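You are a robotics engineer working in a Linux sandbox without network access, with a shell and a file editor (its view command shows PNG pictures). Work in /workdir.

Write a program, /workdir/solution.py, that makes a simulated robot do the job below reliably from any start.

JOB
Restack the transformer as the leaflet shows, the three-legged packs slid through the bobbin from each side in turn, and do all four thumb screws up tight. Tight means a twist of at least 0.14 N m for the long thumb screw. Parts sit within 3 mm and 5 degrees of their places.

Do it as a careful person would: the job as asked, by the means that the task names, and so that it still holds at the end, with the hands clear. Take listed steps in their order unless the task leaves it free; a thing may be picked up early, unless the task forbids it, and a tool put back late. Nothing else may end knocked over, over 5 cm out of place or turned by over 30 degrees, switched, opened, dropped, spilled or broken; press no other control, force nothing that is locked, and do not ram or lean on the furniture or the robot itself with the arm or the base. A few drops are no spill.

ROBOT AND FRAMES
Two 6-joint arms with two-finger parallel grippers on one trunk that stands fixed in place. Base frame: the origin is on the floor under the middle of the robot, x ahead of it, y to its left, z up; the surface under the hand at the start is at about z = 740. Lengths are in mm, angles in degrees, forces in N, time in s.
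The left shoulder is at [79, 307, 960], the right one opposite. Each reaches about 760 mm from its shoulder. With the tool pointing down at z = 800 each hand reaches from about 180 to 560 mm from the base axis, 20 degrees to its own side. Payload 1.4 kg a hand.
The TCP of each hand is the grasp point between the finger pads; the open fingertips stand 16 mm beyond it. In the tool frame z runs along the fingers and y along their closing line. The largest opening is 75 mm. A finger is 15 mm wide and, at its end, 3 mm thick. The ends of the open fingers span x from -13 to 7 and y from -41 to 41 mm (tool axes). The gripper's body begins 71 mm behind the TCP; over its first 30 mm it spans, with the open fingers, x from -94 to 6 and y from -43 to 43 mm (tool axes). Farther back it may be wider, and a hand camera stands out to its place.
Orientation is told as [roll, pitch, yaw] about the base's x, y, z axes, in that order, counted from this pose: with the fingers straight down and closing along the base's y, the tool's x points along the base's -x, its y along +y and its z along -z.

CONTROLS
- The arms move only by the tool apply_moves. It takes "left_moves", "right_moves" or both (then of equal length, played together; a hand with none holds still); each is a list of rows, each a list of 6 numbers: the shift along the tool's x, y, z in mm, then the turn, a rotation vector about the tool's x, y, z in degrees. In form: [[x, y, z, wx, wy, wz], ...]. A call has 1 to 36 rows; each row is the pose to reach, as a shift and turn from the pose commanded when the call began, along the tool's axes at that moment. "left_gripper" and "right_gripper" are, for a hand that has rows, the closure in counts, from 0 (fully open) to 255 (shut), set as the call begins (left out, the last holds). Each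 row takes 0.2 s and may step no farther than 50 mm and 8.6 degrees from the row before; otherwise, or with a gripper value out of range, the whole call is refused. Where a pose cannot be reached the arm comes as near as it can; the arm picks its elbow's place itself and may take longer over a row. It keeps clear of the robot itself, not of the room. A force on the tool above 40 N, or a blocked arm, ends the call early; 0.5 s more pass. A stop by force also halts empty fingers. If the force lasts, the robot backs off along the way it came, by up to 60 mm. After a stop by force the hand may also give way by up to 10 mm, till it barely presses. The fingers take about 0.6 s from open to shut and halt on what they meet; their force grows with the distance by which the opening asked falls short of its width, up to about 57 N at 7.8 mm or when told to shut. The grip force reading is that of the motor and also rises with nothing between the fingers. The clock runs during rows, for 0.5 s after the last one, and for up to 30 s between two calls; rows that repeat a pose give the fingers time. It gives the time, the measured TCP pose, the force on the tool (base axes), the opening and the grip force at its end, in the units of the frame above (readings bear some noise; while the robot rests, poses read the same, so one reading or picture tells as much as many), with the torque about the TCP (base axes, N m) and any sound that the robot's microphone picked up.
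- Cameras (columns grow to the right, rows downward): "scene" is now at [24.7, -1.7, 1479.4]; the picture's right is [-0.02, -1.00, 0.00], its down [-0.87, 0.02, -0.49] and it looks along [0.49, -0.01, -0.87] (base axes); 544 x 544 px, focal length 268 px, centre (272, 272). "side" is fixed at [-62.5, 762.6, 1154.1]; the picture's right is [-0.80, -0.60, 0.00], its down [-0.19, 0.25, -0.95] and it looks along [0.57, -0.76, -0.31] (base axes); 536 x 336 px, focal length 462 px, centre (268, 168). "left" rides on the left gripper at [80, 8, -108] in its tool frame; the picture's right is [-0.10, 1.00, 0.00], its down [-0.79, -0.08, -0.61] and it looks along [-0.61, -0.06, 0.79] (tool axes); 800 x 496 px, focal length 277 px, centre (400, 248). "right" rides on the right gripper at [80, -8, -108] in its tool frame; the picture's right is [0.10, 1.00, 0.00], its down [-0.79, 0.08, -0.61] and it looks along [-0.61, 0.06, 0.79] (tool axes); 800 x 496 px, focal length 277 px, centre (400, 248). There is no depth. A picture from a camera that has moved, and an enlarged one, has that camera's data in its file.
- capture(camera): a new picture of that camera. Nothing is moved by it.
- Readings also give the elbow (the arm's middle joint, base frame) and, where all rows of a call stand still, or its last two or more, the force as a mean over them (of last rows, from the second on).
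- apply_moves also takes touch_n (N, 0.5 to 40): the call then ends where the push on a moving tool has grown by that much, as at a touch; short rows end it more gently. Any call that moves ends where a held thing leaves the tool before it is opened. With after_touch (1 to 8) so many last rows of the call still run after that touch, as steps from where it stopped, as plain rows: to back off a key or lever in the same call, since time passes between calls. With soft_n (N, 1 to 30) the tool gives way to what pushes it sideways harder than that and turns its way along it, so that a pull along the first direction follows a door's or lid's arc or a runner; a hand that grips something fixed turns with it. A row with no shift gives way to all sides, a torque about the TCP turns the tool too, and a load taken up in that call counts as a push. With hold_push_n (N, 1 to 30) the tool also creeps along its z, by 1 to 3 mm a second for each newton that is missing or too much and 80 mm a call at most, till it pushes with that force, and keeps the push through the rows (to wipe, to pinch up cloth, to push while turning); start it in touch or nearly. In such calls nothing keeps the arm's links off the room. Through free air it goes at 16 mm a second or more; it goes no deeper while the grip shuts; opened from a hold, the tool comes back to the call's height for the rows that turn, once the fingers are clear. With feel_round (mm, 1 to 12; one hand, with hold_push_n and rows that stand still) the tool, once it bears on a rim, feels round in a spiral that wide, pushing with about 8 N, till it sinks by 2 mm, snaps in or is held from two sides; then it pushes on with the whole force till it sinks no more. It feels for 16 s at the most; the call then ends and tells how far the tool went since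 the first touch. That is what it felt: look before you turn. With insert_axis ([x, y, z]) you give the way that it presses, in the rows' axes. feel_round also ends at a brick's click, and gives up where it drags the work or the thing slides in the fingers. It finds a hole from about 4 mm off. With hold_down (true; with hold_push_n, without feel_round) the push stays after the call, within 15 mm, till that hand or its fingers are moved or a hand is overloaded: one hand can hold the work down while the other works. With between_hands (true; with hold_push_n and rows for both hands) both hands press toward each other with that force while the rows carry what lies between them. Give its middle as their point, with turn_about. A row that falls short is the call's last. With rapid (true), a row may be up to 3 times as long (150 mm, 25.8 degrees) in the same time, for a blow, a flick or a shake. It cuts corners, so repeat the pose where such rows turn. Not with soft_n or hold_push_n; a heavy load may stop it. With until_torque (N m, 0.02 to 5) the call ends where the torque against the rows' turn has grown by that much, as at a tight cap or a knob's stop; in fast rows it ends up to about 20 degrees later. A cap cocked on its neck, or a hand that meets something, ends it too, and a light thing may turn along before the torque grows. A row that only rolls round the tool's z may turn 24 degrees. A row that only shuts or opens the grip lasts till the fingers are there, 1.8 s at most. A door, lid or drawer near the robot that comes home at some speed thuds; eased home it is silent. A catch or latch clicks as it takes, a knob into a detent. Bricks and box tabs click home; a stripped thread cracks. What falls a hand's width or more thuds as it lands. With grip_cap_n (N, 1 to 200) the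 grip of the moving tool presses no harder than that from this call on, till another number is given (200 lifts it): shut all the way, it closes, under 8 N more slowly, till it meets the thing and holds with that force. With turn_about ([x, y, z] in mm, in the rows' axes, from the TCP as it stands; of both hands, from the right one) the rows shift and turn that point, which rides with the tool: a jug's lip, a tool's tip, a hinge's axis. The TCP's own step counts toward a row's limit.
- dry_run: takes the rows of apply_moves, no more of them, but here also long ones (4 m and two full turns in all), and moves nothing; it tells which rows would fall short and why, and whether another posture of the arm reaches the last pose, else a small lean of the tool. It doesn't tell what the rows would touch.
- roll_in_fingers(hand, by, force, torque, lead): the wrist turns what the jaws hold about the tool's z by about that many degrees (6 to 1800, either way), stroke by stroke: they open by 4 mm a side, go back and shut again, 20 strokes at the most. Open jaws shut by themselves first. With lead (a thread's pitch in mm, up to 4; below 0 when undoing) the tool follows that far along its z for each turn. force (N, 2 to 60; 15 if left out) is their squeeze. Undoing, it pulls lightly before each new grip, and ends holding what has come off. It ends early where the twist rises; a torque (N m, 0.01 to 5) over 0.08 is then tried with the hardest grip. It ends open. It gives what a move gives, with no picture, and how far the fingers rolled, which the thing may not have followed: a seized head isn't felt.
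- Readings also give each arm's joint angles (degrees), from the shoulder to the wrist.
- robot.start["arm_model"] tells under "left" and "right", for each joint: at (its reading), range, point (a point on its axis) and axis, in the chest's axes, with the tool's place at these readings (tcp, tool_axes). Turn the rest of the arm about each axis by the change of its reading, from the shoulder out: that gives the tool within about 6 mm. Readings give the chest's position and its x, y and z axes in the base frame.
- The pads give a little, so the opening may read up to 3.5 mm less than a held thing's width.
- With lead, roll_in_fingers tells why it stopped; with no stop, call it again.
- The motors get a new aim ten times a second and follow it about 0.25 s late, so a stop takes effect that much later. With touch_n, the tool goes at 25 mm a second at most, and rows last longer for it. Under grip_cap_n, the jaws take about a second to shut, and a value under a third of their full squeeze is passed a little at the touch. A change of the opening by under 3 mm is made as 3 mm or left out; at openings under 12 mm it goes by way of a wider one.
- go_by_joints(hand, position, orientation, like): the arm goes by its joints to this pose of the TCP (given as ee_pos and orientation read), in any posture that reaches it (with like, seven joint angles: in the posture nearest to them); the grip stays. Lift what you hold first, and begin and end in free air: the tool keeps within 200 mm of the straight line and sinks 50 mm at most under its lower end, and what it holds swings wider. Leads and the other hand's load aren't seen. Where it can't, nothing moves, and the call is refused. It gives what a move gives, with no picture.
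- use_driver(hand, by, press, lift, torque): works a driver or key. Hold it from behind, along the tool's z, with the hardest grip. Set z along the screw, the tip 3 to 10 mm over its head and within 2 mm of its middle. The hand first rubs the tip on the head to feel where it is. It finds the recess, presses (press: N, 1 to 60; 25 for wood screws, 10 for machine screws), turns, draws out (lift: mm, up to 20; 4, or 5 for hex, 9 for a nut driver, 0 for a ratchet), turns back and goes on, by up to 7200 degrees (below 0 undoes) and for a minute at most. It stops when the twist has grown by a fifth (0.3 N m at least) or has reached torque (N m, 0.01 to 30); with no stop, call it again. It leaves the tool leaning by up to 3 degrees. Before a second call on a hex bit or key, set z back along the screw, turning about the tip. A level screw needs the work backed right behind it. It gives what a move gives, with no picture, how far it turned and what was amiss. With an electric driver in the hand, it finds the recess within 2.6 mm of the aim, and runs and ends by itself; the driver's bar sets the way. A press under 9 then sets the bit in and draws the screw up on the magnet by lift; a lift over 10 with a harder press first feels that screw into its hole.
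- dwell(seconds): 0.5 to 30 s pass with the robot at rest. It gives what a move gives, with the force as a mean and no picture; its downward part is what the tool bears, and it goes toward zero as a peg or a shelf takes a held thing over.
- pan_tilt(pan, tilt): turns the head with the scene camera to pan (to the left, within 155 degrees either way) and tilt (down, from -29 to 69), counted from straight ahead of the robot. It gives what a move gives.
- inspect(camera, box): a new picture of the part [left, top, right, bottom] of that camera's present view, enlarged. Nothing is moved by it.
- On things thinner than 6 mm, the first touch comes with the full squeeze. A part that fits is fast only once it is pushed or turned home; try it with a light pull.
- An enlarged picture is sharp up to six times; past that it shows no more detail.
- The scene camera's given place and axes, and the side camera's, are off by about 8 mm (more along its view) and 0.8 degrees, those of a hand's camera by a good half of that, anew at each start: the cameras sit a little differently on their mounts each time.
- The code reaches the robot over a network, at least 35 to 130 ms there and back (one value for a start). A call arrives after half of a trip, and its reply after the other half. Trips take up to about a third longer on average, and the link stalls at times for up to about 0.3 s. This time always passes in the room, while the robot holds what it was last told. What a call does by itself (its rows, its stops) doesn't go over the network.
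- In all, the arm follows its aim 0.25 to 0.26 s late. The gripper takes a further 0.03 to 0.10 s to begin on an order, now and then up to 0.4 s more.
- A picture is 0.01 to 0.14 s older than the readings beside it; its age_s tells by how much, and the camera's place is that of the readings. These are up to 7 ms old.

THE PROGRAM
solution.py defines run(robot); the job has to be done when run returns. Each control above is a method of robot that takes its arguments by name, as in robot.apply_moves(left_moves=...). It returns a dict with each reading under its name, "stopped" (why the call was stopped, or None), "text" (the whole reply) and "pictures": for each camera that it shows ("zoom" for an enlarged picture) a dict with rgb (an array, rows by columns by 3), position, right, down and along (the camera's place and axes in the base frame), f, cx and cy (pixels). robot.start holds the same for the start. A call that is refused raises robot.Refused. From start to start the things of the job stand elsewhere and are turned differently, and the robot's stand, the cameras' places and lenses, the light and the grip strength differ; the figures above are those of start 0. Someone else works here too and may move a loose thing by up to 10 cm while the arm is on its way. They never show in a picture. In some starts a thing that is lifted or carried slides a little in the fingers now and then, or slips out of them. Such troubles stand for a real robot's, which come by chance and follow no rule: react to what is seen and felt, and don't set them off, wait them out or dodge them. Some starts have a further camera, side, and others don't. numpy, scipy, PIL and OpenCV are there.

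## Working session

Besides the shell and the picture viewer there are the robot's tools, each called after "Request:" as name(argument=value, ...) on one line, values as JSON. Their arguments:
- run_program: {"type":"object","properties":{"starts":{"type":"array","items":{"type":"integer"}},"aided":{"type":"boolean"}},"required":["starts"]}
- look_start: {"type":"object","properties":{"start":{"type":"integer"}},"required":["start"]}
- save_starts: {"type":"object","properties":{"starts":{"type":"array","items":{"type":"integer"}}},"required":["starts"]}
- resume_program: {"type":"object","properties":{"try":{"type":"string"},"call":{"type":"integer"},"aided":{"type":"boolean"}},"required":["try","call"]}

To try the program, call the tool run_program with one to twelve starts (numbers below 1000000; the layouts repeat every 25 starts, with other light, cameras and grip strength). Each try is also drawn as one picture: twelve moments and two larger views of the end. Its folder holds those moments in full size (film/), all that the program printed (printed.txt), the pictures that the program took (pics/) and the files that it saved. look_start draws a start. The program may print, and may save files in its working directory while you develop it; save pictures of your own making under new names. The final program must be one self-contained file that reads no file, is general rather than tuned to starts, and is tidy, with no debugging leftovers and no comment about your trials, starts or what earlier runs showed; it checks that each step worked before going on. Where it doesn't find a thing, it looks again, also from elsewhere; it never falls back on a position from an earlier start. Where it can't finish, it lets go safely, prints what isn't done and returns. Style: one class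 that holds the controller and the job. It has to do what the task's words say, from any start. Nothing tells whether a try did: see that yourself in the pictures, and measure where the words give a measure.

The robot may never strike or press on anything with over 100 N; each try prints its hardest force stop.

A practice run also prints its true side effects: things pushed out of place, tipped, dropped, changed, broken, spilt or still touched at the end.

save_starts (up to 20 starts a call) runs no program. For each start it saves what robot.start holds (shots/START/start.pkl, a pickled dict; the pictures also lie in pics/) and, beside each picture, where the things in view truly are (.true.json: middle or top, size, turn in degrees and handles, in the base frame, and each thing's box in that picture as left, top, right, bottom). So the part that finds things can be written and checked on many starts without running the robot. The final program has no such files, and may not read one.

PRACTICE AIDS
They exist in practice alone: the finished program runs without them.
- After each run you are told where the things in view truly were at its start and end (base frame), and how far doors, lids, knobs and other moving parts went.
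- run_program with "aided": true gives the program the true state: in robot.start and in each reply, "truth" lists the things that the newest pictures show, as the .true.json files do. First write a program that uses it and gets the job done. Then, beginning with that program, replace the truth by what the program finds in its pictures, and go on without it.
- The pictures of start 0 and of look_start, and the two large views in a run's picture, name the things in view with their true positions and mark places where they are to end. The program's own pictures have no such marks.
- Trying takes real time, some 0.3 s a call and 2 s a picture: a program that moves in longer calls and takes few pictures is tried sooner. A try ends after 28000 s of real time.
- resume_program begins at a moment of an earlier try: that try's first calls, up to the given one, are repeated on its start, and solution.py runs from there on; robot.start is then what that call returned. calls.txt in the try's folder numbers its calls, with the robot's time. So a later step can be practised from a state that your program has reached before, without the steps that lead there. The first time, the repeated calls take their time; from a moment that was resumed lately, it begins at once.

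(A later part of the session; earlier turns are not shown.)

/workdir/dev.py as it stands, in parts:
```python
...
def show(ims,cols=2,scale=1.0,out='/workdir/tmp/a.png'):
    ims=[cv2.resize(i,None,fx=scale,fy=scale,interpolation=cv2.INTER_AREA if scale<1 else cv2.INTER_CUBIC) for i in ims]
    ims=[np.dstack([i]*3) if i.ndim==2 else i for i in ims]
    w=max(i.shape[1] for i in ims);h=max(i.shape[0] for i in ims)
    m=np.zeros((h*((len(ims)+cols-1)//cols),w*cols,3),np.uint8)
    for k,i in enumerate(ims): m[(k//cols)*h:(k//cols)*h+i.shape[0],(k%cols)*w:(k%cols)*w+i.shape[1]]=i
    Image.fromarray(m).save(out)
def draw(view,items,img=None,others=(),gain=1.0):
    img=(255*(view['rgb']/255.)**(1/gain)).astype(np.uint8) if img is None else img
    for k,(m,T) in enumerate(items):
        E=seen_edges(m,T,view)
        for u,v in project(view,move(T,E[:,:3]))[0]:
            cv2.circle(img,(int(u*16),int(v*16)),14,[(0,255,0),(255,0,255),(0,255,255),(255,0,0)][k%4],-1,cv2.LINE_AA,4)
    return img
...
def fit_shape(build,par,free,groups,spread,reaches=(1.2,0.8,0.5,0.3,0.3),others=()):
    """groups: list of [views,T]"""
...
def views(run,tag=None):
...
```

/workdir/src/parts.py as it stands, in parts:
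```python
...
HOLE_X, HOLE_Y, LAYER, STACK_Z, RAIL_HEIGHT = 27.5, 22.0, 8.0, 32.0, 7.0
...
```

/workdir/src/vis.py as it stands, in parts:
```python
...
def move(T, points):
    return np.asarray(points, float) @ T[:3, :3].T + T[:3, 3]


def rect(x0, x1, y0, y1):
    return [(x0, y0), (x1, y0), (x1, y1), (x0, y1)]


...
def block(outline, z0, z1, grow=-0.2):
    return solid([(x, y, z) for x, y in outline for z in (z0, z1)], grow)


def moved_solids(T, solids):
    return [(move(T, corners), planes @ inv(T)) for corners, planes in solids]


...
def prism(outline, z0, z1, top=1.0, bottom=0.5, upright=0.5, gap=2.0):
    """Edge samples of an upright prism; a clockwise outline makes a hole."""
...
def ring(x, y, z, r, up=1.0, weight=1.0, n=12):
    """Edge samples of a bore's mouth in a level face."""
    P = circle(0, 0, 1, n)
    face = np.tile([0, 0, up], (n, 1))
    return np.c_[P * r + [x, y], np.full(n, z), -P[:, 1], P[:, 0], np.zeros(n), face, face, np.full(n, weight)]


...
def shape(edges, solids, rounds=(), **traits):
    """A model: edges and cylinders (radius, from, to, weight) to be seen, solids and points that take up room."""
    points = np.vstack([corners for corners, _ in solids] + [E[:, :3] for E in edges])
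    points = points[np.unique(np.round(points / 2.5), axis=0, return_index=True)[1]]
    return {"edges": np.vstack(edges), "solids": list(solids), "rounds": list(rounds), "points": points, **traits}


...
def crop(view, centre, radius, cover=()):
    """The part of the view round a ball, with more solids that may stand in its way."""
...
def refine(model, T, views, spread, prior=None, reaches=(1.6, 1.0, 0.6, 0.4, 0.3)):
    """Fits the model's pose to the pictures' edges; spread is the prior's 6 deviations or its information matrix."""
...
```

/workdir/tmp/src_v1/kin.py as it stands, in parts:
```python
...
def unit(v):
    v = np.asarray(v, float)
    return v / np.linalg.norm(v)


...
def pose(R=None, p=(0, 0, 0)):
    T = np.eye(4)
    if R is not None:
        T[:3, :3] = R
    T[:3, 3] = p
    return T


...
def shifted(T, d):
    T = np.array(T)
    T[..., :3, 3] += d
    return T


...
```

```bash
cd /workdir; cat runs/018_start0/log.txt | cut -c1-260 | head -190
```

```text
[ 173 c 274 t 363 cpu   0]   options [np.float64(2.4)]
[ 173 c 274 t 363 cpu   0] STEP straight pack right 2.4 [  10.47 -255.57  -11.76    2.53   -0.21    0.22] [ -2.  54.  75.  52.  46. -91.] [ 27.  55.  65.  40.  54. -55.]
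[ 179 c 277 t 366 cpu   1]   fixture 0.29 76 [-0.74  0.36  0.6  -0.01 -0.01 -0.  ]
[ 179 c 277 t 366 cpu   1]   look straight pack 0.99 136 [-1.35 -0.75 -0.98 -2.19  0.74  0.5 ]
[ 183 c 279 t 368 cpu   1]   look straight pack 0.97 136 [-0.29  0.99 -0.08  0.17 -0.02  0.06]
[ 185 c 280 t 370 cpu   1]   at pick [-0.12  0.95 -0.61 -0.01  0.36 -0.18]
[ 194 c 281 t 372 cpu   1]   gripped 65.1 57.0
[ 200 c 283 t 374 cpu   1]   grip 0.73 124 [-0.33  0.09  0.12  0.35 -0.12 -0.32]
[ 206 c 285 t 376 cpu   1]   work 0.8 168 [ 0.73  0.13  1.07 -0.27  0.04  0.09]
[ 206 c 285 t 376 cpu   1]   grip 0.5 124 [ 0.1  -0.    0.11 -0.07 -0.01  0.11]
[ 211 c 287 t 379 cpu   2]   work 0.78 183 [-1.26  1.48 -1.24 -0.04  0.1   0.06]
[ 211 c 287 t 379 cpu   2]   grip 0.45 124 [-0.09  0.01 -0.02 -0.01 -0.01  0.03]
[ 211 c 287 t 379 cpu   2]   at [ 0.3  -1.84  0.91 -0.06  0.13  0.05] [0.3  1.86 0.97] ['straigh [  0. -31.  37.] y-90.0 t1']
[ 216 c 289 t 380 cpu   2]   work 0.8 178 [ 0.16 -0.09  0.16  0.03  0.02 -0.02]
[ 216 c 289 t 380 cpu   2]   grip 0.49 124 [-0.11  0.01 -0.08  0.04 -0.   -0.06]
[ 216 c 289 t 380 cpu   2]   at [ 0.04  0.18 -0.33 -0.08 -0.06 -0.03] [0.04 0.2  0.35] ['straigh [  0. -22.  29.] y-90.0 t2']
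[ 232 c 293 t 384 cpu   2]   work 0.82 155 [ 0.29  0.1   1.63  0.06 -0.1   0.09]
[ 232 c 293 t 384 cpu   2]   placed straight pack 0.48 136 [ 0.12  0.81 -0.26]
[ 232 c 293 t 384 cpu   2]   TRUTH ['wound b [ 0.  0. 17.] y90.0 t0', 'straigh [ 0. 22.  4.] y-90.0 t0', 'three-l [ 0. -6.  4.] y-90.0 t0', 'straigh [  0. -24.  12.] y-90.0 t0', 'three-l [ 0.  5. 12.] y90.0 t0', 'straigh [ 1. 22. 20.] y-90.0 t0', 'three-l [ 1.
[ 232 c 293 t 384 cpu   2] CHECKPOINT step7
[ 232 c 293 t 384 cpu   2]   options [np.float64(2.1)]
[ 232 c 293 t 384 cpu   2] STEP three-legged pack left 2.1 [  7.91 166.68 -12.7    0.15   0.19  -0.06] [ -8.  53.  73.  51. 115.  80.] [-27.  57.  56.  55. 112.  59.]
[ 244 c 297 t 393 cpu   2]   fixture 0.37 58 [-1.05  0.33  0.39 -0.   -0.01  0.01]
[ 244 c 297 t 393 cpu   3]   look three-legged pack 0.98 245 [ 1.66  1.32 -0.25  0.51 -0.32  0.22]
[ 248 c 299 t 395 cpu   3]   look three-legged pack 0.97 243 [-0.64 -0.79 -1.06 -0.02  0.19 -0.18]
[ 250 c 300 t 397 cpu   3]   at pick [-1.02 -0.71 -0.71  0.12  0.27 -0.06]
[ 253 c 301 t 399 cpu   3]   gripped 65.1 57.1
[ 257 c 303 t 401 cpu   3]   grip 0.62 227 [-1.24 -0.03  0.19  0.12 -1.02  0.02]
[ 261 c 305 t 403 cpu   3]   work 0.73 169 [ 0.3   0.24 -1.02  0.23 -0.07 -0.02]
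[ 261 c 305 t 403 cpu   4]   grip 0.55 227 [ 0.82  0.46 -1.03  0.28  1.6   0.3 ]
[ 266 c 307 t 405 cpu   4]   work 0.68 120 [-1.07 -0.9  -0.3  -0.11  0.03 -0.12]
[ 266 c 307 t 405 cpu   4]   grip 0.51 227 [ 0.4  -0.58  3.39 -0.84 -0.41 -0.11]
[ 266 c 307 t 405 cpu   4]   at [-0.68  0.69 -4.07  0.03 -0.42  0.43] [0.8  0.89 4.27] ['three-l [ 0. 45. 28.] y90.0 t0']
[ 293 c 312 t 412 cpu   4]   work 0.78 124 [ 0.34  0.4  -0.04  0.15  0.01  0.11]
[ 293 c 312 t 412 cpu   4]   grip 0.48 228 [ 0.01  0.04 -0.02 -0.01  0.01 -0.04]
[ 293 c 312 t 412 cpu   4]   at [-0.05 -0.87 -0.58 -0.23  0.22  0.18] [0.1  0.95 0.74] ['three-l [ 0. 40. 29.] y90.0 t1']
[ 313 c 314 t 415 cpu   4]   work 0.73 161 [ 0.06 -0.18  0.34 -0.03 -0.02  0.02]
[ 313 c 314 t 415 cpu   5]   grip 0.45 217 [-0.02 -0.08  0.11  0.01 -0.01  0.1 ]
[ 313 c 314 t 415 cpu   5]   at [-0.1   1.   -0.24  0.21 -0.21 -0.  ] [0.1  1.   0.42] ['three-l [ 0. 35. 29.] y90.0 t0']
[ 322 c 315 t 417 cpu   5]   at [-0.65  0.06 -0.82 -0.01  0.17  0.06] [0.67 0.09 0.9 ] ['three-l [-1. 25. 29.] y90.0 t1']
[ 331 c 316 t 418 cpu   5]   at [-0.78  0.21  0.12 -0.1  -0.09  0.05] [0.79 0.23 0.2 ] ['three-l [ 0. 19. 29.] y90.0 t0']
[ 339 c 317 t 419 cpu   5]   at [ 0.33 -0.18 -0.09 -0.09 -0.15  0.1 ] [0.37 0.23 0.19] ['three-l [ 0.  9. 29.] y90.0 t0']
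[ 340 c 318 t 419 cpu   5]   work 0.72 176 [ 0.41  0.23  0.42 -0.05  0.    0.04]
[ 340 c 318 t 419 cpu   5]   grip 0.52 165 [ 0.05  0.08 -0.03  0.11  0.06 -0.11]
[ 352 c 320 t 421 cpu   5]   work 0.72 176 [ 0.1  -0.48  0.06 -0.04  0.   -0.01]
[ 352 c 320 t 421 cpu   5]   grip 0.55 159 [-0.16  0.02  0.03 -0.06 -0.29 -0.01]
[ 352 c 320 t 421 cpu   5]   at [-0.26  0.77 -0.64 -0.14 -0.05  0.03] [0.27 0.78 0.7 ] ['three-l [ 0.  7. 29.] y90.0 t0']
[ 363 c 323 t 424 cpu   5]   work 0.73 178 [ 0.48 -0.02  1.32  0.03 -0.02 -0.08]
[ 363 c 323 t 424 cpu   5]   placed three-legged pack 0.68 178 [0.13 1.21 0.01]
[ 363 c 323 t 424 cpu   5]   TRUTH ['wound b [ 0.  0. 17.] y90.0 t0', 'straigh [ 0. 22.  4.] y-90.0 t0', 'three-l [ 0. -6.  4.] y-90.0 t0', 'straigh [  0. -24.  12.] y-89.0 t0', 'three-l [ 0.  5. 12.] y90.0 t0', 'straigh [ 1. 22. 20.] y-90.0 t0', 'three-l [ 0.
[ 363 c 323 t 424 cpu   5] CHECKPOINT step8
[ 363 c 323 t 424 cpu   5] SQUARE left [-35.  50.  80.  24.  71. -32.] [ -6.62   0.    12.6    0.   148.     0.  ]
[ 370 c 326 t 429 cpu   6]   work 0.77 180 [ 0.37 -0.31  1.07 -0.3   0.37  0.15]
[ 373 c 328 t 431 cpu   6]   work 0.69 196 [-0.7  -0.42 -0.99 -0.01  0.14  0.01]
[ 401 c 332 t 438 cpu   6]   squeezed 55.0 22.8 ['wound b [ 0.  0. 17.] y90.0 t0', 'straigh [ 0. 22.  4.] y-90.0 t0', 'three-l [ 0. -5.  4.] y-90.0 t0', 'straigh [  0. -22.  12.] y-90.0 t0', 'three-l [ 0.  5. 12.] y90.0 t0', 'straigh [ 1. 22. 20.] y-90.0 t0', 
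[ 409 c 335 t 441 cpu   6]   work 0.82 169 [ 0.72  0.09  1.56 -0.06 -0.21 -0.12]
[ 409 c 335 t 441 cpu   6]   placed three-legged pack 0.59 144 [ 0.24  0.04 -0.14]
[ 410 c 335 t 441 cpu   6]   placed straight pack 0.6 81 [ 0.38 -0.16 -0.11]
[ 410 c 335 t 441 cpu   7]   placed bobbin 0.7 156 [-0.28 -0.05  0.18]
[ 410 c 335 t 441 cpu   7]   placed straight pack 0.59 16 [-0.25  0.07  0.01]
[ 410 c 335 t 441 cpu   7]   placed three-legged pack 0.72 43 [ 0.18 -0.26 -0.25]
[ 410 c 335 t 441 cpu   7]   placed straight pack 0.58 18 [ 0.01 -0.74 -0.63]
[ 410 c 335 t 441 cpu   7]   placed three-legged pack 0.68 50 [-0.55 -0.08 -0.01]
[ 410 c 335 t 441 cpu   7]   placed straight pack 0.63 49 [-0.08  1.57 -0.11]
[ 410 c 335 t 441 cpu   7]   placed three-legged pack 0.65 52 [-0.19  0.5   0.05]
[ 410 c 335 t 441 cpu   7] CHECKPOINT square
[ 410 c 335 t 441 cpu   7]   options [np.float64(1.3)]
[ 410 c 335 t 441 cpu   7] STEP bracket left 1.3 [ 18.99 409.98 -27.01 -11.21   9.45  81.2 ] [ 12.  52.  79.  39.  65. -69.] [-33.  38.  94.  14.  69. -28.]
[ 418 c 338 t 447 cpu   8]   fixture 0.35 31 [-0.   -0.68 -0.54 -0.01  0.01 -0.01]
[ 418 c 338 t 447 cpu   8]   look bracket 0.75 164 [-3.81 -3.74  2.67  0.12  1.74 -0.49]
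[ 421 c 340 t 449 cpu   8]   look bracket 0.75 168 [-1.   -1.1   0.44 -0.11 -0.14  0.06]
[ 423 c 341 t 451 cpu   8]   at pick [-0.32 -0.29 -0.25 -0.15  0.23 -0.32]
[ 435 c 342 t 453 cpu   8]   gripped 1.2 56.9
[ 440 c 344 t 455 cpu   8]   grip 0.5 111 [-1.53  0.45  3.94 -0.16 -0.6   0.25]
[ 448 c 346 t 458 cpu   9]   work 0.65 235 [ 0.8   0.47  1.67 -0.23  0.36  0.25]
[ 448 c 346 t 458 cpu   9]   grip 0.52 110 [ 0.02 -0.03 -0.04 -0.08 -0.07 -0.05]
[ 453 c 348 t 460 cpu   9]   work 0.7 223 [-0.5  -0.94 -1.07  0.02  0.2   0.05]
[ 453 c 348 t 460 cpu   9]   grip 0.55 110 [-0.09 -0.01  0.01 -0.03 -0.14  0.01]
[ 453 c 348 t 460 cpu   9]   at [-0.13  1.13  0.55  0.1   0.03  0.15] [0.13 1.2  0.57] []
[ 489 c 353 t 467 cpu   9]   work 0.63 256 [-0.3  -0.02  0.13  0.04  0.09 -0.03]
[ 489 c 353 t 467 cpu   9]   grip 0.53 110 [-0.01  0.05  0.11  0.11  0.01  0.04]
[ 489 c 353 t 467 cpu   9]   at [ 0.1   0.16  0.4  -0.07 -0.23 -0.18] [0.1  0.24 0.51] []
[ 508 c 357 t 471 cpu   9]   work 0.66 225 [ 0.09  0.11  0.97 -0.08 -0.45 -0.12]
[ 508 c 357 t 471 cpu  10]   placed bracket 0.33 159 [ 1.07 -0.37  0.31]
[ 508 c 357 t 471 cpu  10]   TRUTH ['wound b [ 0.  0. 17.] y90.0 t0', 'straigh [ 0. 22.  4.] y-90.0 t0', 'three-l [ 0. -5.  4.] y-90.0 t0', 'straigh [  0. -22.  12.] y-90.0 t0', 'three-l [ 0.  5. 12.] y90.0 t0', 'straigh [ 1. 22. 20.] y-90.0 t0', 'three-l [ 0.
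[ 509 c 357 t 471 cpu  10]   options [np.float64(3.1)]
[ 509 c 357 t 471 cpu  10] STEP bracket left 3.1 [ 0.58 20.59 32.    0.    0.   -0.13] [-31.  47.  74.  38.  76. -29.] [-31.  47.  74.  37.  76. -29.]
[ 514 c 360 t 474 cpu  10]   fixture 0.63 307 [ 1.32  2.89 -1.3   0.01  0.1   0.05]
[ 514 c 360 t 474 cpu  10]   look bracket 0.63 173 [2.23 0.4  1.61 0.69 0.33 0.33]
[ 520 c 363 t 478 cpu  11]   look bracket 0.57 173 [-1.7  -0.11  0.13 -0.04  0.36  0.38]
[ 523 c 365 t 479 cpu  11]   refit thumb screw 1.0 0.74 [ 1.29 -2.85 -0.13 -1.19  0.81  4.34]
[ 523 c 365 t 479 cpu  11]   refit thumb screw 1.0 0.66 [ 1.49 -2.17 -0.09  0.08 -0.02  0.63]
[ 523 c 365 t 479 cpu  11]   refit thumb screw 0.91 0.55 [-0.1  -1.85 -0.1  -2.27  0.47 -2.95]
[ 524 c 365 t 479 cpu  12]   options []
[ 527 c 365 t 479 cpu  15]   options [np.float64(2.5)]
[ 527 c 365 t 479 cpu  15] ASIDE bracket right 1.5 [  -2.03 -378.39  -21.48   -0.68   -1.43  111.76] [ -6.  44.  91.  35. 104.  63.] [ 46.  50.  80.  31.  84. -11.]
[ 541 c 369 t 491 cpu  15]   fixture 0.35 49 [ 0.28 -0.35  0.71 -0.02  0.02  0.04]
[ 541 c 369 t 491 cpu  15]   look bracket 0.74 161 [-2.68 -0.39  1.93 -0.18  2.6   0.12]
[ 545 c 371 t 493 cpu  15]   look bracket 0.68 146 [-0.57  1.07  0.39 -0.14  1.44  0.41]
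[ 547 c 372 t 495 cpu  15]   at pick [ 0.11 -0.08  0.21 -0.06 -0.04  0.16]
[ 559 c 373 t 497 cpu  15]   gripped 1.2 56.2
[ 564 c 375 t 498 cpu  15]   grip 0.53 95 [ 0.46 -0.37  1.63  0.05 -0.24 -0.19]
[ 576 c 377 t 504 cpu  16]   grip 0.47 97 [ 0.05 -0.06  0.45  0.09 -0.08  0.07]
[ 587 c 381 t 509 cpu  16]   options [np.float64(1.4)]
[ 587 c 381 t 509 cpu  16] STEP bracket left 1.4 [-125.73   30.23  -20.63   -0.09   -0.14 -119.84] [-31.  43.  93.  45. 115.  87.] [-31.  47.  74.  37.  76. -29.]
[ 602 c 385 t 520 cpu  17]   fixture 0.79 76 [-1.21  0.03 -1.15 -0.05 -0.01 -0.1 ]
[ 602 c 385 t 520 cpu  17]   look bracket 0.78 167 [ 1.5  -0.07 -1.43 -0.67 -0.2  -0.2 ]
[ 606 c 387 t 522 cpu  17]   look bracket 0.79 174 [ 0.33  0.53  0.25  0.   -0.46  0.16]
[ 610 c 389 t 525 cpu  17]   at pick [ 0.56  1.14 -0.41  0.28  0.04 -0.1 ]
[ 615 c 390 t 527 cpu  17]   gripped 1.6 57.2
[ 619 c 392 t 529 cpu  17]   grip 0.64 111 [-0.09  0.16 -0.87  0.25  0.54 -0.04]
[ 632 c 394 t 534 cpu  18]   work 0.62 251 [0.17 1.19 0.   0.14 0.8  0.28]
[ 633 c 394 t 534 cpu  18]   grip 0.51 109 [ 1.48  0.16 -2.02  0.27  0.84 -0.1 ]
[ 685 c 399 t 542 cpu  18]   work 0.67 220 [ 0.03 -1.18  0.16 -0.14 -0.02 -0.09]
[ 685 c 399 t 542 cpu  18]   grip 0.56 104 [-0.1  -0.03 -0.41  0.11  0.53 -0.07]
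[ 685 c 399 t 542 cpu  18]   at [-1.84 -1.87 -0.37 -0.99  0.78  0.17] [1.84 1.95 0.74] []
[ 715 c 404 t 548 cpu  18]   work 0.67 221 [-0.81 -0.93 -0.17 -0.09 -0.05 -0.2 ]
[ 715 c 404 t 548 cpu  19]   grip 0.52 108 [-0.6  -0.08  1.44 -0.33  0.08  0.12]
[ 715 c 404 t 548 cpu  19]   at [ 3.86 -1.07 -0.27  0.01 -0.25  0.08] [3.86 1.11 0.39] []
[ 727 c 406 t 550 cpu  19]   work 0.61 254 [-0.13  0.9   0.08  0.05 -0.26  0.14]
[ 727 c 406 t 550 cpu  19]   grip 0.55 109 [ 0.07 -0.05 -0.3   0.08 -0.11 -0.12]
[ 727 c 406 t 550 cpu  19]   at [-0.16 -0.16 -0.19 -0.09  0.11  0.17] [0.16 0.24 0.24] []
[ 754 c 410 t 554 cpu  19]   work 0.76 183 [ 0.97 -0.59  1.57 -0.23 -0.09 -0.11]
[ 754 c 410 t 554 cpu  19]   placed bracket 0.44 156 [ 0.46 -0.03 -0.  ]
[ 754 c 410 t 554 cpu  19]   TRUTH ['wound b [ 0.  0. 17.] y90.0 t0', 'straigh [ 0. 22.  4.] y-90.0 t0', 'three-l [ 0. -5.  4.] y-90.0 t0', 'straigh [  0. -22.  12.] y-90.0 t0', 'three-l [ 0.  5. 12.] y90.0 t0', 'straigh [ 1. 22. 20.] y-90.0 t0', 'three-l [ 0.
[ 754 c 410 t 554 cpu  19] CHECKPOINT step9
[ 765 c 419 t 558 cpu  20] survey 0.6378781505234058 [-0.62 -0.15 -0.01 -0.07 -0.02 -0.11]
[ 765 c 419 t 558 cpu  20]   refit thumb screw 0.96 0.64 [-0.92  2.69 -0.29  0.1  -0.46 -1.62]
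[ 765 c 419 t 558 cpu  20]   refit thumb screw 1.0 0.63 [-1.38  2.04  0.01 -0.01 -0.18 -0.54]
[ 767 c 419 t 558 cpu  22]   found thumb screw 0.53 [  82.74 -226.79  -13.06  -59.12   67.04   66.83]
[ 775 c 421 t 565 cpu  22]   refit thumb screw 1.0 0.52 [ 0.24 -3.66 -0.75  1.14 -1.64 -7.87]
[ 775 c 421 t 565 cpu  22]   refit thumb screw 1.0 0.54 [ 1.73 -3.44  0.05 -0.38  0.08 -0.61]
[ 787 c 424 t 574 cpu  23]   refit thumb screw 1.0 0.68 [ 0.44  0.13 -0.03  0.02  0.26  0.84]
[ 797 c 426 t 581 cpu  24]   refit thumb screw 0.91 0.65 [ 2.71 -2.58 -0.36  0.18 -0.53  0.27]
[ 854 c 443 t 625 cpu  25]   refit thumb screw 0.83 0.68 [-3.53  2.95 -0.51  0.15 -0.71 -0.38]
[ 867 c 446 t 634 cpu  26]   refit thumb screw 0.61 0.55 [-2.78  4.17 -0.27  0.19 -1.01  5.75]
[ 867 c 446 t 634 cpu  26] TROUBLE a bracket is nowhere to be seen ['wound b [ 0.  0. 17.] y90.0 t0', 'straigh [ 0. 22.  4.] y-90.0 t0', 'three-l [ 0. -5.  4.] y-90.0 t0', 'straigh [  0. -22.  12.] y-90.0 t0', 'three-l [ 0.  5. 12.] y90.0 t0', 'straigh [ 1. 22
[ 880 c 456 t 639 cpu  26] survey 0.6400699249587932 [-0.    0.03 -0.   -0.01  0.   -0.  ]
[ 880 c 456 t 639 cpu  26]   refit thumb screw 1.0 0.63 [ 1.22 -0.53 -0.04 -0.21  0.59 -0.59]
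[ 883 c 456 t 639 cpu  29]   found thumb screw 0.7 [ 139.01 -126.53  -12.37   84.12   30.88 -118.03]
[ 883 c 456 t 639 cpu  29]   found thumb screw 0.55 [  82.74 -226.86  -13.07  -59.04   66.33   67.45]
[ 891 c 464 t 639 cpu  30] survey 0.6436388435634555 [-0.01 -0.    0.01  0.    0.    0.  ]
[ 892 c 464 t 639 cpu  30]   refit thumb screw 1.0 0.63 [ 0.01 -0.   -0.04 -0.03  0.15  0.02]
[ 892 c 464 t 639 cpu  30]   refit thumb screw 1.0 0.69 [ 0.2   0.01 -0.22  0.33 -0.31  0.37]
[ 892 c 464 t 639 cpu  30]   refit thumb screw 1.0 0.59 [-0.12 -0.22  0.03  2.39 -0.3   0.81]
[ 901 c 466 t 650 cpu  32]   refit thumb screw 1.0 0.6 [-1.39 -0.89 -0.28 -0.37  0.03 -2.09]
[ 901 c 466 t 650 cpu  32]   refit thumb screw 1.0 0.55 [-0.57  0.08  0.14 -1.34  0.19 -0.65]
[ 912 c 469 t 660 cpu  33]   refit thumb screw 1.0 0.63 [0.35 0.71 0.26 0.07 0.29 0.95]
[ 921 c 471 t 667 cpu  34]   refit thumb screw 0.96 0.67 [ 2.23 -3.02 -0.08  0.1  -0.31  0.12]
[ 921 c 471 t 667 cpu  34]   refit thumb screw 1.0 0.65 [ 4.4  -2.16  0.69 -0.61  0.99  1.15]
[ 973 c 488 t 711 cpu  36]   refit thumb screw 0.87 0.64 [-2.82  2.43 -0.49  0.05 -0.35 -0.38]
[ 984 c 491 t 719 cpu  36]   refit thumb screw 0.61 0.52 [-2.38  0.68  0.13 -0.19  0.5  -0.53]
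[ 984 c 491 t 719 cpu  36] TROUBLE a bracket is nowhere to be seen ['wound b [ 0.  0. 17.] y90.0 t0', 'straigh [ 0. 22.  4.] y-90.0 t0', 'three-l [ 0. -5.  4.] y-90.0 t0', 'straigh [  0. -22.  12.] y-90.0 t0', 'three-l [ 0.  5. 12.] y90.0 t0', 'straigh [ 1. 22
[ 998 c 501 t 725 cpu  37] survey 0.6455257423542132 [ 0.01  0.   -0.   -0.   -0.   -0.  ]
[ 998 c 501 t 725 cpu  37]   refit thumb screw 1.0 0.65 [ 0.53 -0.13 -0.02 -0.16  0.34 -0.73]
[ 998 c 501 t 725 cpu  37]   refit thumb screw 0.96 0.7 [-3.07  3.03 -0.35  0.7  -0.71  0.57]
[1000 c 501 t 725 cpu  39]   found thumb screw 0.54 [  82.67 -226.83  -13.    -59.09   66.29   67.51]
[1009 c 509 t 725 cpu  39] survey 0.6436217296641406 [-0.01  0.01  0.01  0.    0.    0.  ]
[1009 c 509 t 725 cpu  40]   refit thumb screw 1.0 0.65 [ 0.01  0.01  0.01 -0.05  0.19 -0.03]
[1009 c 509 t 725 cpu  40]   refit thumb screw 1.0 0.69 [ 0.17  0.01 -0.22  0.26 -0.25  0.25]
[1009 c 509 t 725 cpu  40]   refit thumb screw 1.0 0.59 [-0.06 -0.21  0.04  2.16 -0.27  0.51]
[1021 c 511 t 735 cpu  42]   refit thumb screw 1.0 0.62 [-1.03 -1.   -0.45  0.3  -1.   -2.94]
[1021 c 511 t 735 cpu  42]   refit thumb screw 1.0 0.56 [-0.27 -0.45  0.22 -1.29  0.19 -0.66]
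[1035 c 514 t 744 cpu  42]   refit thumb screw 1.0 0.65 [-0.39 -0.67  0.5  -0.02  0.45  0.92]
[1035 c 514 t 744 cpu  42]   refit thumb screw 0.48 0.55 [ 2.52 -1.48  0.06  0.07 -0.1   6.9 ]
[1045 c 516 t 752 cpu  43]   refit thumb screw 0.96 0.63 [ 2.85 -1.77 -0.07  0.14 -0.52 -0.05]
[1045 c 516 t 752 cpu  44]   refit thumb screw 1.0 0.63 [ 5.07 -3.08  0.19 -1.64  1.32  3.18]
[1107 c 533 t 796 cpu  45]   refit thumb screw 0.87 0.67 [-3.24  2.5  -0.37  0.17 -0.81 -0.41]
[1118 c 536 t 804 cpu  45]   refit thumb screw 0.57 0.56 [-4.22  4.2  -0.04  0.12 -1.09  4.98]
[1118 c 536 t 804 cpu  45] TROUBLE a bracket is nowhere to be seen ['wound b [ 0.  0. 17.] y90.0 t0', 'straigh [ 0. 22.  4.] y-90.0 t0', 'three-l [ 0. -5.  4.] y-90.0 t0', 'straigh [  0. -22.  12.] y-90.0 t0', 'three-l [ 0.  5. 12.] y90.0 t0', 'straigh [ 1. 22
[1131 c 546 t 810 cpu  46] survey 0.6418973591501719 [ 0.01 -0.01 -0.01 -0.   -0.   -0.  ]
[1131 c 546 t 810 cpu  46]   refit thumb screw 1.0 0.63 [ 0.7  -0.06  0.05 -0.18  0.52 -0.4 ]
[1132 c 546 t 810 cpu  46]   refit thumb screw 0.87 0.71 [-3.56  3.96 -0.27  0.5  -0.62 -0.13]
[1134 c 546 t 810 cpu  48]   found thumb screw 0.52 [  82.66 -226.79  -12.97  -59.1    66.64   67.19]
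[1142 c 554 t 810 cpu  49] survey 0.645544134846663 [-0.01 -0.    0.01  0.    0.    0.  ]
[1142 c 554 t 810 cpu  49]   refit thumb screw 1.0 0.65 [ 0.01 -0.01 -0.03 -0.04  0.18  0.01]
[1142 c 554 t 810 cpu  49]   refit thumb screw 1.0 0.7 [ 0.12  0.01 -0.19  0.17 -0.18  0.12]
[1143 c 554 t 810 cpu  49]   refit thumb screw 1.0 0.57 [-0.11 -0.23  0.04  2.33 -0.3   0.7 ]
[1145 c 554 t 810 cpu  51]   found thumb screw 0.54 [  82.7  -226.71  -12.99  -59.18   67.16   66.74]
[1156 c 556 t 821 cpu  52]   refit thumb screw 1.0 0.63 [-1.97  0.01 -0.44  0.01 -0.48 -2.27]
[1156 c 556 t 821 cpu  52]   refit thumb screw 1.0 0.55 [ 0.92 -0.8   0.34 -0.25  0.04 -0.14]
[1170 c 559 t 830 cpu  52]   refit thumb screw 1.0 0.68 [ 0.91  1.55  0.77 -0.01  0.02 -0.08]
[1181 c 561 t 837 cpu  53]   refit thumb screw 0.91 0.63 [ 0.96 -3.84  0.08  0.08  0.09  0.96]
[1181 c 561 t 837 cpu  53]   refit thumb screw 1.0 0.66 [ 5.38 -4.35  0.85 -0.97  1.55  1.64]
[1248 c 578 t 881 cpu  55]   refit thumb screw 0.87 0.68 [-3.23  3.07 -0.61  0.17 -0.65 -0.04]
[1264 c 581 t 890 cpu  55]   refit thumb screw 0.65 0.54 [-2.85  3.24 -0.36  0.25 -1.31  5.39]
[1264 c 581 t 890 cpu  55] TROUBLE a bracket is nowhere to be seen ['wound b [ 0.  0. 17.] y90.0 t0', 'straigh [ 0. 22.  4.] y-90.0 t0', 'three-l [ 0. -5.  4.] y-90.0 t0', 'straigh [  0. -22.  12.] y-90.0 t0', 'three-l [ 0.  5. 12.] y90.0 t0', 'straigh [ 1. 22
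[1281 c 591 t 895 cpu  56] survey 0.6424860333557761 [ 0.01 -0.   -0.01 -0.   -0.   -0.  ]
[1281 c 591 t 895 cpu  56]   refit thumb screw 1.0 0.64 [ 1.18 -0.77 -0.03 -0.19  0.38 -0.82]
[1281 c 591 t 895 cpu  56]   refit thumb screw 0.87 0.69 [-3.47  4.31 -0.28  0.66 -0.72  0.36]
```

```bash
cd /workdir && cat t12.py dev.py | head -90; python3 t12.py 018_start0 work 353 357
```

```text
import sys
exec(open('/workdir/dev.py').read())
run=sys.argv[1]; calls=[int(a) for a in sys.argv[3:]]; tag=sys.argv[2]
V=[v for v in views(run,tag) if v['call'] in calls]
ims=[]
for v in V:
    v=dict(v); img=(255*(v['rgb']/255.)**(1/1.4)).astype(np.uint8)
    if os.environ.get('D','1')=='1':
        items=[(FOOT,ORIGIN)]+[(KINDS[t['kind']],t['T']) for t in v['things'] if np.linalg.norm(t['T'][:3,3]-(v['T'][:3,3]+170*v['T'][:3,2]))<160]
        for k,(m,T) in enumerate(items):
            o=[s for j,(m2,T2) in enumerate(items) if j!=k for s in moved_solids(T2,m2['solids'])]
            E=seen_edges(m,T,dict(v,cover=v['cover']+o))
            for a,b in project(v,move(T,E[:,:3]))[0]:
                cv2.circle(img,(int(a*16),int(b*16)),14,[(0,255,0),(255,0,255),(0,255,255),(255,0,0)][k%4],-1,cv2.LINE_AA,4)
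    cv2.putText(img,'%s %d'%(v['tag'],v['call']),(5,20),0,0.6,(255,255,0),2)
    ims.append(img)
show(ims,2,float(os.environ.get('S',1)))
import sys,pickle,os,time,glob
for _f in ('kin','vis','parts','arm'):
    if os.path.exists(f'/workdir/src/{_f}.py'): exec(compile(open(f'/workdir/src/{_f}.py').read(),_f,'exec'))
from PIL import Image
np.set_printoptions(precision=2,suppress=True,linewidth=200)
def load(run):
    D=pickle.load(open(f'/workdir/runs/{run}/data.pkl','rb'))
    for d in D: d['pic']['rgb']=cv2.imdecode(d['pic']['rgb'],1)
    return D
def show(ims,cols=2,scale=1.0,out='/workdir/tmp/a.png'):
    ims=[cv2.resize(i,None,fx=scale,fy=scale,interpolation=cv2.INTER_AREA if scale<1 else cv2.INTER_CUBIC) for i in ims]
    ims=[np.dstack([i]*3) if i.ndim==2 else i for i in ims]
    w=max(i.shape[1] for i in ims);h=max(i.shape[0] for i in ims)
    m=np.zeros((h*((len(ims)+cols-1)//cols),w*cols,3),np.uint8)
    for k,i in enumerate(ims): m[(k//cols)*h:(k//cols)*h+i.shape[0],(k%cols)*w:(k%cols)*w+i.shape[1]]=i
    Image.fromarray(m).save(out)
def draw(view,items,img=None,others=(),gain=1.0):
    img=(255*(view['rgb']/255.)**(1/gain)).astype(np.uint8) if img is None else img
    for k,(m,T) in enumerate(items):
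        E=seen_edges(m,T,view)
        for u,v in project(view,move(T,E[:,:3]))[0]:
            cv2.circle(img,(int(u*16),int(v*16)),14,[(0,255,0),(255,0,255),(0,255,255),(255,0,0)][k%4],-1,cv2.LINE_AA,4)
    return img
def ortho(view,T,x,y,res=10,grid=0):
    u,v=np.meshgrid(np.arange(x[0],x[1],1/res),np.arange(y[1],y[0],-1/res))
    img=sample(view['rgb'],project(view,move(T,np.dstack([u,v,0*u])))[0])
    if grid:
        for a in np.arange(np.ceil(x[0]/grid)*grid,x[1],grid):
            for b in np.arange(np.ceil(y[0]/grid)*grid,y[1],grid):
                cv2.circle(img,(int(round((a-x[0])*res)),int(round((y[1]-b)*res))),2 if a==0 or b==0 else 1,(0,255,0) if a%10==0 and b%10==0 else (255,0,255),-1)
    return img
def fit_shape(build,par,free,groups,spread,reaches=(1.2,0.8,0.5,0.3,0.3),others=()):
    """groups: list of [views,T]"""
    par=dict(par)
    for reach in reaches:
        M=build(**par); Ms=[build(**{**par,k:par[k]+1e-4}) for k in free]
        H=np.eye(len(free))*0.05; g=np.zeros(len(free)); ms=[]
        for G in groups:
            f=refine(M,G[1],G[0],spread,reaches=(reach,reach)); G[1]=T=f['T']; ms.append(f['match'])
            Js=[];ys=[];ws=[]
            for v in G[0]:
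                E=seen_edges(M,T,v); Es=[seen_edges(m,T,v) for m in Ms]
                if not len(E) or any(len(e)!=len(E) for e in Es): continue
                P,uv,n,depth=edge_geometry(v,T,E); sc=v['f']/depth
                off,firm=edge_offsets(v,uv,n,max(reach*np.median(sc),1.5))
                lat=np.c_[n,-((uv-v['c'])*n).sum(1)/v['f']]@v['T'][:3,:3].T
                J=np.c_[lat,np.radians(np.cross(P-T[:3,3],lat)),np.array([np.clip(((move(T,e[:,:3])-P)*lat).sum(1)/1e-4,-3,3) for e in Es]).T]
                y=off/sc; Js.append(J);ys.append(y);ws.append(firm*E[:,12]/(1+(y/(0.5*reach))**2)**2)
            if not Js: continue
            J=np.vstack(Js);y=np.concatenate(ys);w=np.concatenate(ws)
            A=J.T@(J*w[:,None]);b=J.T@(w*y);A[:6,:6]+=np.diag(0.1/np.array(spread)**2)
            K=A[6:,:6]@np.linalg.inv(A[:6,:6]); H+=A[6:,6:]-K@A[:6,6:]; g+=b[6:]-K@b[:6]
        d=np.linalg.solve(H,g)
        for k,x in zip(free,d): par[k]+=x
    print({k:round(float(par[k]),2) for k in free},'match',np.round(np.mean(ms),3))
    return par
def views(run,tag=None):
    out=[]
    with open(f'/workdir/runs/{run}/views.pkl','rb') as f:
        while True:
            try: d=pickle.load(f)
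            except EOFError: break
            d['n']=len(out); out.append(d)
    out=[d for d in out if tag is None or d['tag'].startswith(tag)]
    for d in out: d['rgb']=cv2.imdecode(d['rgb'],1); d['cache']={}
    return out
```

View /workdir/tmp/a.png

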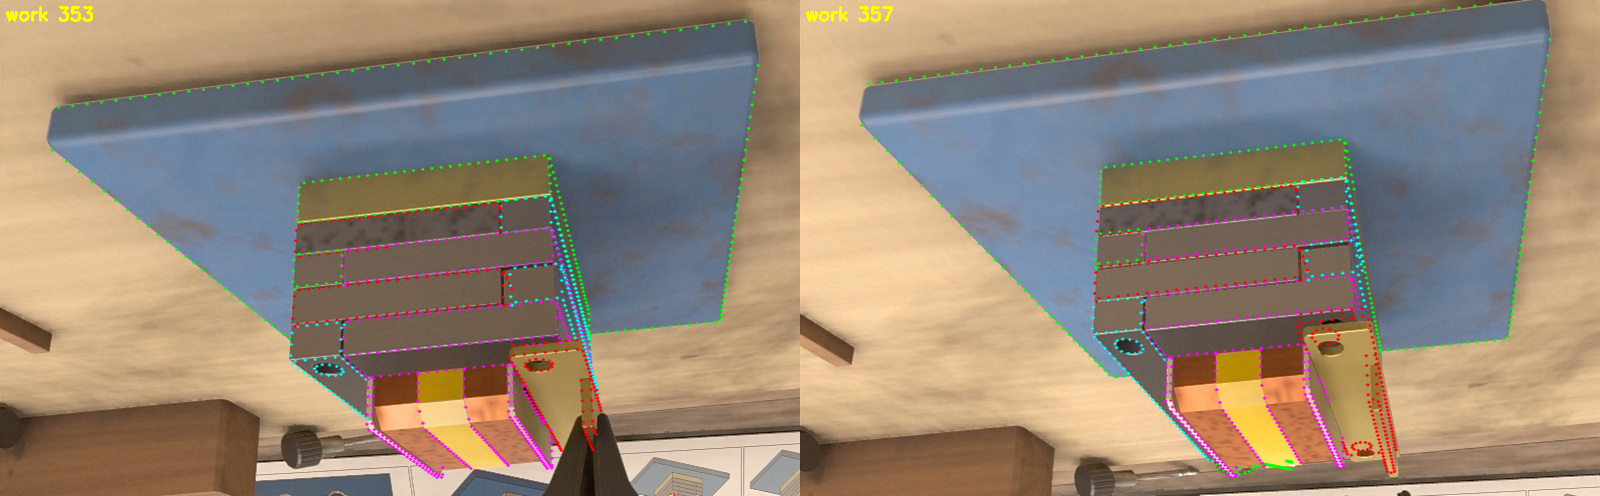

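```bash
cd /workdir && cat > t25.py <<'EOF'
exec(open('/workdir/dev.py').read())
run=sys.argv[1]; lo,hi=int(sys.argv[2]),int(sys.argv[3]); name=sys.argv[4]; k=int(sys.argv[5])
C={3:(0,2.4,6.9),4:(0,0,-27)}.get(k,(0,0,0))
for v in views(run):
    if lo<=v['call']<=hi:
        est=[move(t['T'],C) for t in v['things'] if t['kind']==k]
        tr=[(np.array(t['centre'])-v['foot'],t.get('yaw'),t.get('tilt')) for t in v['truth'] if name in t['name']]
        target=v['T'][:3,3]+170*v['T'][:3,2]
        if not est or not tr: continue
        e=min(est,key=lambda p:np.linalg.norm(p-target)); t=min(tr,key=lambda p:np.linalg.norm(p[0]-e))
        print(v['call'],v['tag'],e.round(1),t,(e-t[0]).round(1),'ray',unit(e-v['T'][:3,3]))
EOF
python3 t25.py 018_start0 336 412 bracket 3; python3 t12.py 018_start0 look 338 340 360 387
```

```text
338 look [ 13.  408.2 -19.4] (array([ 16., 410., -20.]), 172.0, 13) [-3.  -1.8  0.6] ray [ 0.23  0.68 -0.69]
340 look [ 12.  407.1 -19. ] (array([ 16., 410., -20.]), 172.0, 13) [-4.  -2.9  1. ] ray [ 0.24  0.77 -0.6 ]
346 work [-3.9 29.7 57.6] (array([-1., 29., 57.]), 90.0, 0) [-2.9  0.7  0.6] ray [ 0.93 -0.13 -0.33]
348 work [-0.1 32.2 47.5] (array([ 3., 32., 47.]), 90.0, 0) [-3.1  0.2  0.5] ray [ 0.93 -0.12 -0.33]
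353 work [ 0.1 24.9 40.3] (array([ 3., 24., 39.]), 90.0, 0) [-2.9  0.9  1.3] ray [ 0.94 -0.13 -0.33]
357 work [ 0.6 23.  38.9] (array([ 4., 23., 39.]), 90.0, 0) [-3.4 -0.  -0.1] ray [ 0.88 -0.11 -0.46]
360 look [ 2.8 23.3 40.5] (array([ 4., 23., 39.]), 90.0, 0) [-1.2  0.3  1.5] ray [ 0.73 -0.11 -0.67]
363 lost [ 2.8 23.3 40.5] (array([ 4., 23., 39.]), 90.0, 0) [-1.2  0.3  1.5] ray [ 0.8  -0.12 -0.59]
365 notice [  -4.4 -379.4  -14.6] (array([  -4., -379.,  -15.]), -158.0, 0) [-0.4 -0.4  0.4] ray [ 0.25 -0.88 -0.39]
369 look [  -6.8 -379.7  -14.7] (array([  -4., -379.,  -15.]), -158.0, 0) [-2.8 -0.7  0.3] ray [ 0.33 -0.58 -0.74]
371 look [  -7.1 -378.7  -14.5] (array([  -4., -379.,  -15.]), -158.0, 0) [-3.1  0.3  0.5] ray [ 0.35 -0.63 -0.69]
385 look [-122.2   29.1  -14.7] (array([-122.,   30.,  -15.]), -30.0, 0) [-0.2 -0.9  0.3] ray [-0.45 -0.55 -0.7 ]
387 look [-121.9   29.6  -14.8] (array([-122.,   30.,  -15.]), -30.0, 0) [ 0.1 -0.4  0.2] ray [-0.5  -0.62 -0.6 ]
394 work [-4.4 33.7 62.4] (array([-2., 33., 62.]), 90.0, 1) [-2.4  0.7  0.4] ray [ 0.85 -0.13 -0.51]
399 work [-1.8 29.3 46.5] (array([ 1., 29., 45.]), 90.0, 1) [-2.8  0.3  1.5] ray [ 0.85 -0.13 -0.51]
404 work [ 3.8 23.6 39.6] (array([ 5., 23., 39.]), 90.0, 0) [-1.2  0.6  0.6] ray [ 0.86 -0.13 -0.49]
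406 work [-0.2 24.5 39.7] (array([ 0., 24., 39.]), 90.0, 0) [-0.2  0.5  0.7] ray [ 0.86 -0.13 -0.5 ]
410 work [-0.3 24.3 38.9] (array([ 0., 24., 39.]), 90.0, 0) [-0.3  0.3 -0.1] ray [ 0.8  -0.11 -0.59]
```

View /workdir/tmp/a.png

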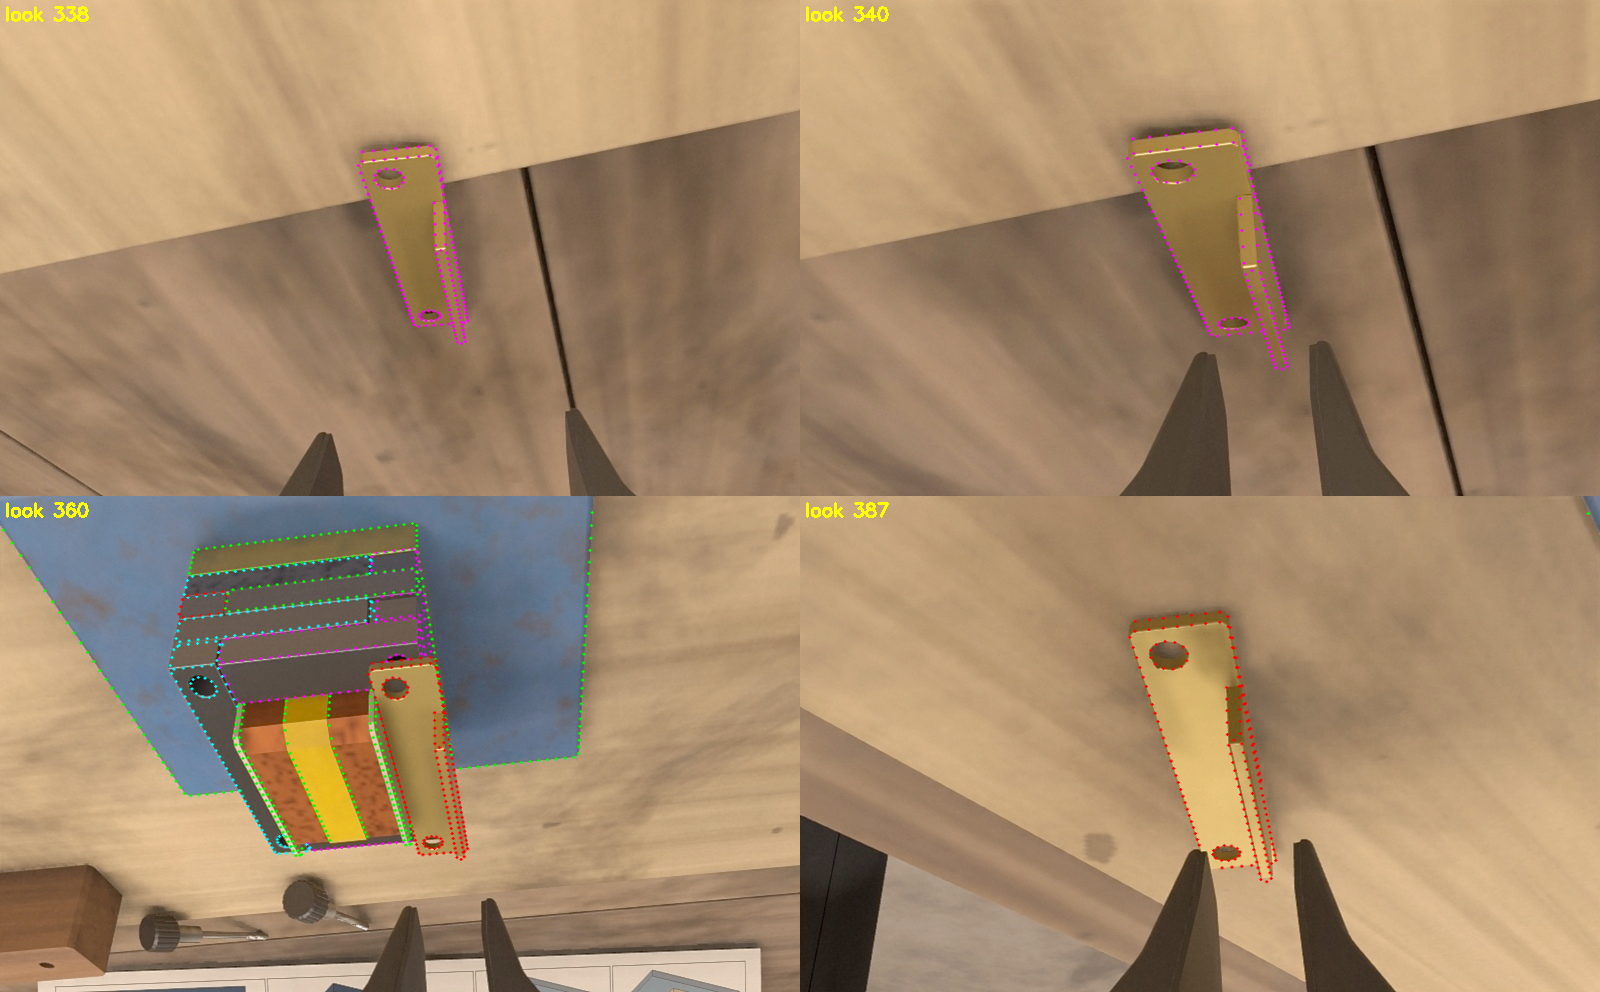

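```bash
cd /workdir && cat > t26.py <<'EOF'
exec(open('/workdir/dev.py').read())
def build(y0=-4.95,y1=9.75,f0=7.75,f1=9.75,L=32.9,F=20.8,H=13.85,t=2,r=2.82):
    plate, fin = rect(-L, L, y0, y1), rect(-F, F, f0, f1)
    edges = [prism(plate, 0, t, 1, 0.7, 0), prism(fin, t, H, 1, 0, 1), ring(HOLE_X, 0, t, r), ring(-HOLE_X, 0, t, r), ring(HOLE_X, 0, 0, r, -1), ring(-HOLE_X, 0, 0, r, -1)]
    return shape(edges,[block(plate, 0, t), block(fin, 0, H)])
V=[v for v in views('018_start0') if v['call'] in (346,348,353,357,360,363,385,387,394,399,404,406,410)]
G=[]
for v in V:
    target=v['T'][:3,3]+170*v['T'][:3,2]
    b=min([t for t in v['things'] if t['kind']==3],key=lambda t:np.linalg.norm(t['T'][:3,3]-target))
    e=move(b['T'],(0,2.5,7))
    tr=min([np.array(t['centre'])-v['foot'] for t in v['truth'] if 'bracket' in t['name']],key=lambda p:np.linalg.norm(p-e))
    ray=unit(e-v['T'][:3,3])
    T=shifted(b['T'],ray*((tr-e)@ray))
    if v['call'] in(357,360,363): T=pose(None,(3.8,20.6,32))
    v['cover']=v['cover']+[s for t in v['things'] if t is not b for s in moved_solids(t['T'],KINDS[t['kind']]['solids'])]
    G.append((v,T,tr,ray))
def test(M,**k):
    out=[]
    for v,T,tr,ray in G:
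        f=refine(M,T,[v],(4,4,4,3,3,3),None,(1.6,1,0.6,0.4,0.3,0.3),**k)
        out.append([(move(f['T'],(0,2.5,7))-tr)@ray,f['match']])
    out=np.array(out); print(out[:,0],out[:,0].mean().round(2),out[:,0].std().round(2),out[:,1].mean().round(3))
test(build())
test(build(-5,10,8,10,33,21,14,2,2.75))
test(build(-5,10,8,10,33,21,14,2,2.9))
par=dict(y0=-5,y1=10,f0=8,f1=10,L=33,F=21,H=14,t=2,r=2.8)
groups=[[[v],T] for v,T,tr,ray in G if v['call'] in (357,360,363,385,387,410)]
for g in groups: g[1][2,3]=32 if g[1][2,3]>0 else -22
par=fit_shape(build,par,list(par),groups,(1,1,0.02,0.05,0.05,1),(0.8,0.5,0.3,0.3,0.3))
test(build(**par))
show([crop(dict(G[k][0],rgb=draw(G[k][0],[(build(**par),refine(build(**par),G[k][1],[G[k][0]],(1,1,1,1,1,1))['T'])],gain=1.4)),G[k][1][:3,3],32)['rgb'] for k in (2,3,7)],3,2.2)
EOF
python3 t26.py
```

```text
[-1.92 -2.48 -1.43 -0.69 -0.73 -1.06  0.79 -0.13 -2.36 -2.57 -0.63 -0.38 -2.12] -1.21 0.99 0.517
[-0.28 -0.03  0.13  0.46 -0.76 -1.19  1.21  1.22 -0.57 -1.44  1.01  1.24 -0.05] 0.07 0.88 0.522
[-0.29 -0.37 -0.11  1.13  0.13 -1.5   1.5   1.33 -0.48 -1.23  1.16  1.23 -0.18] 0.18 0.96 0.506
{'y0': -5.0, 'y1': 10.0, 'f0': 8.0, 'f1': 10.0, 'L': 33.0, 'F': 21.0, 'H': 14.0, 't': 2.0, 'r': 2.8} match 0.45
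[-0.28 -0.09 -0.04  0.94 -0.41 -1.19  2.04  1.28 -0.59 -1.4   1.12  1.28 -0.1 ] 0.2 1.0 0.519
```

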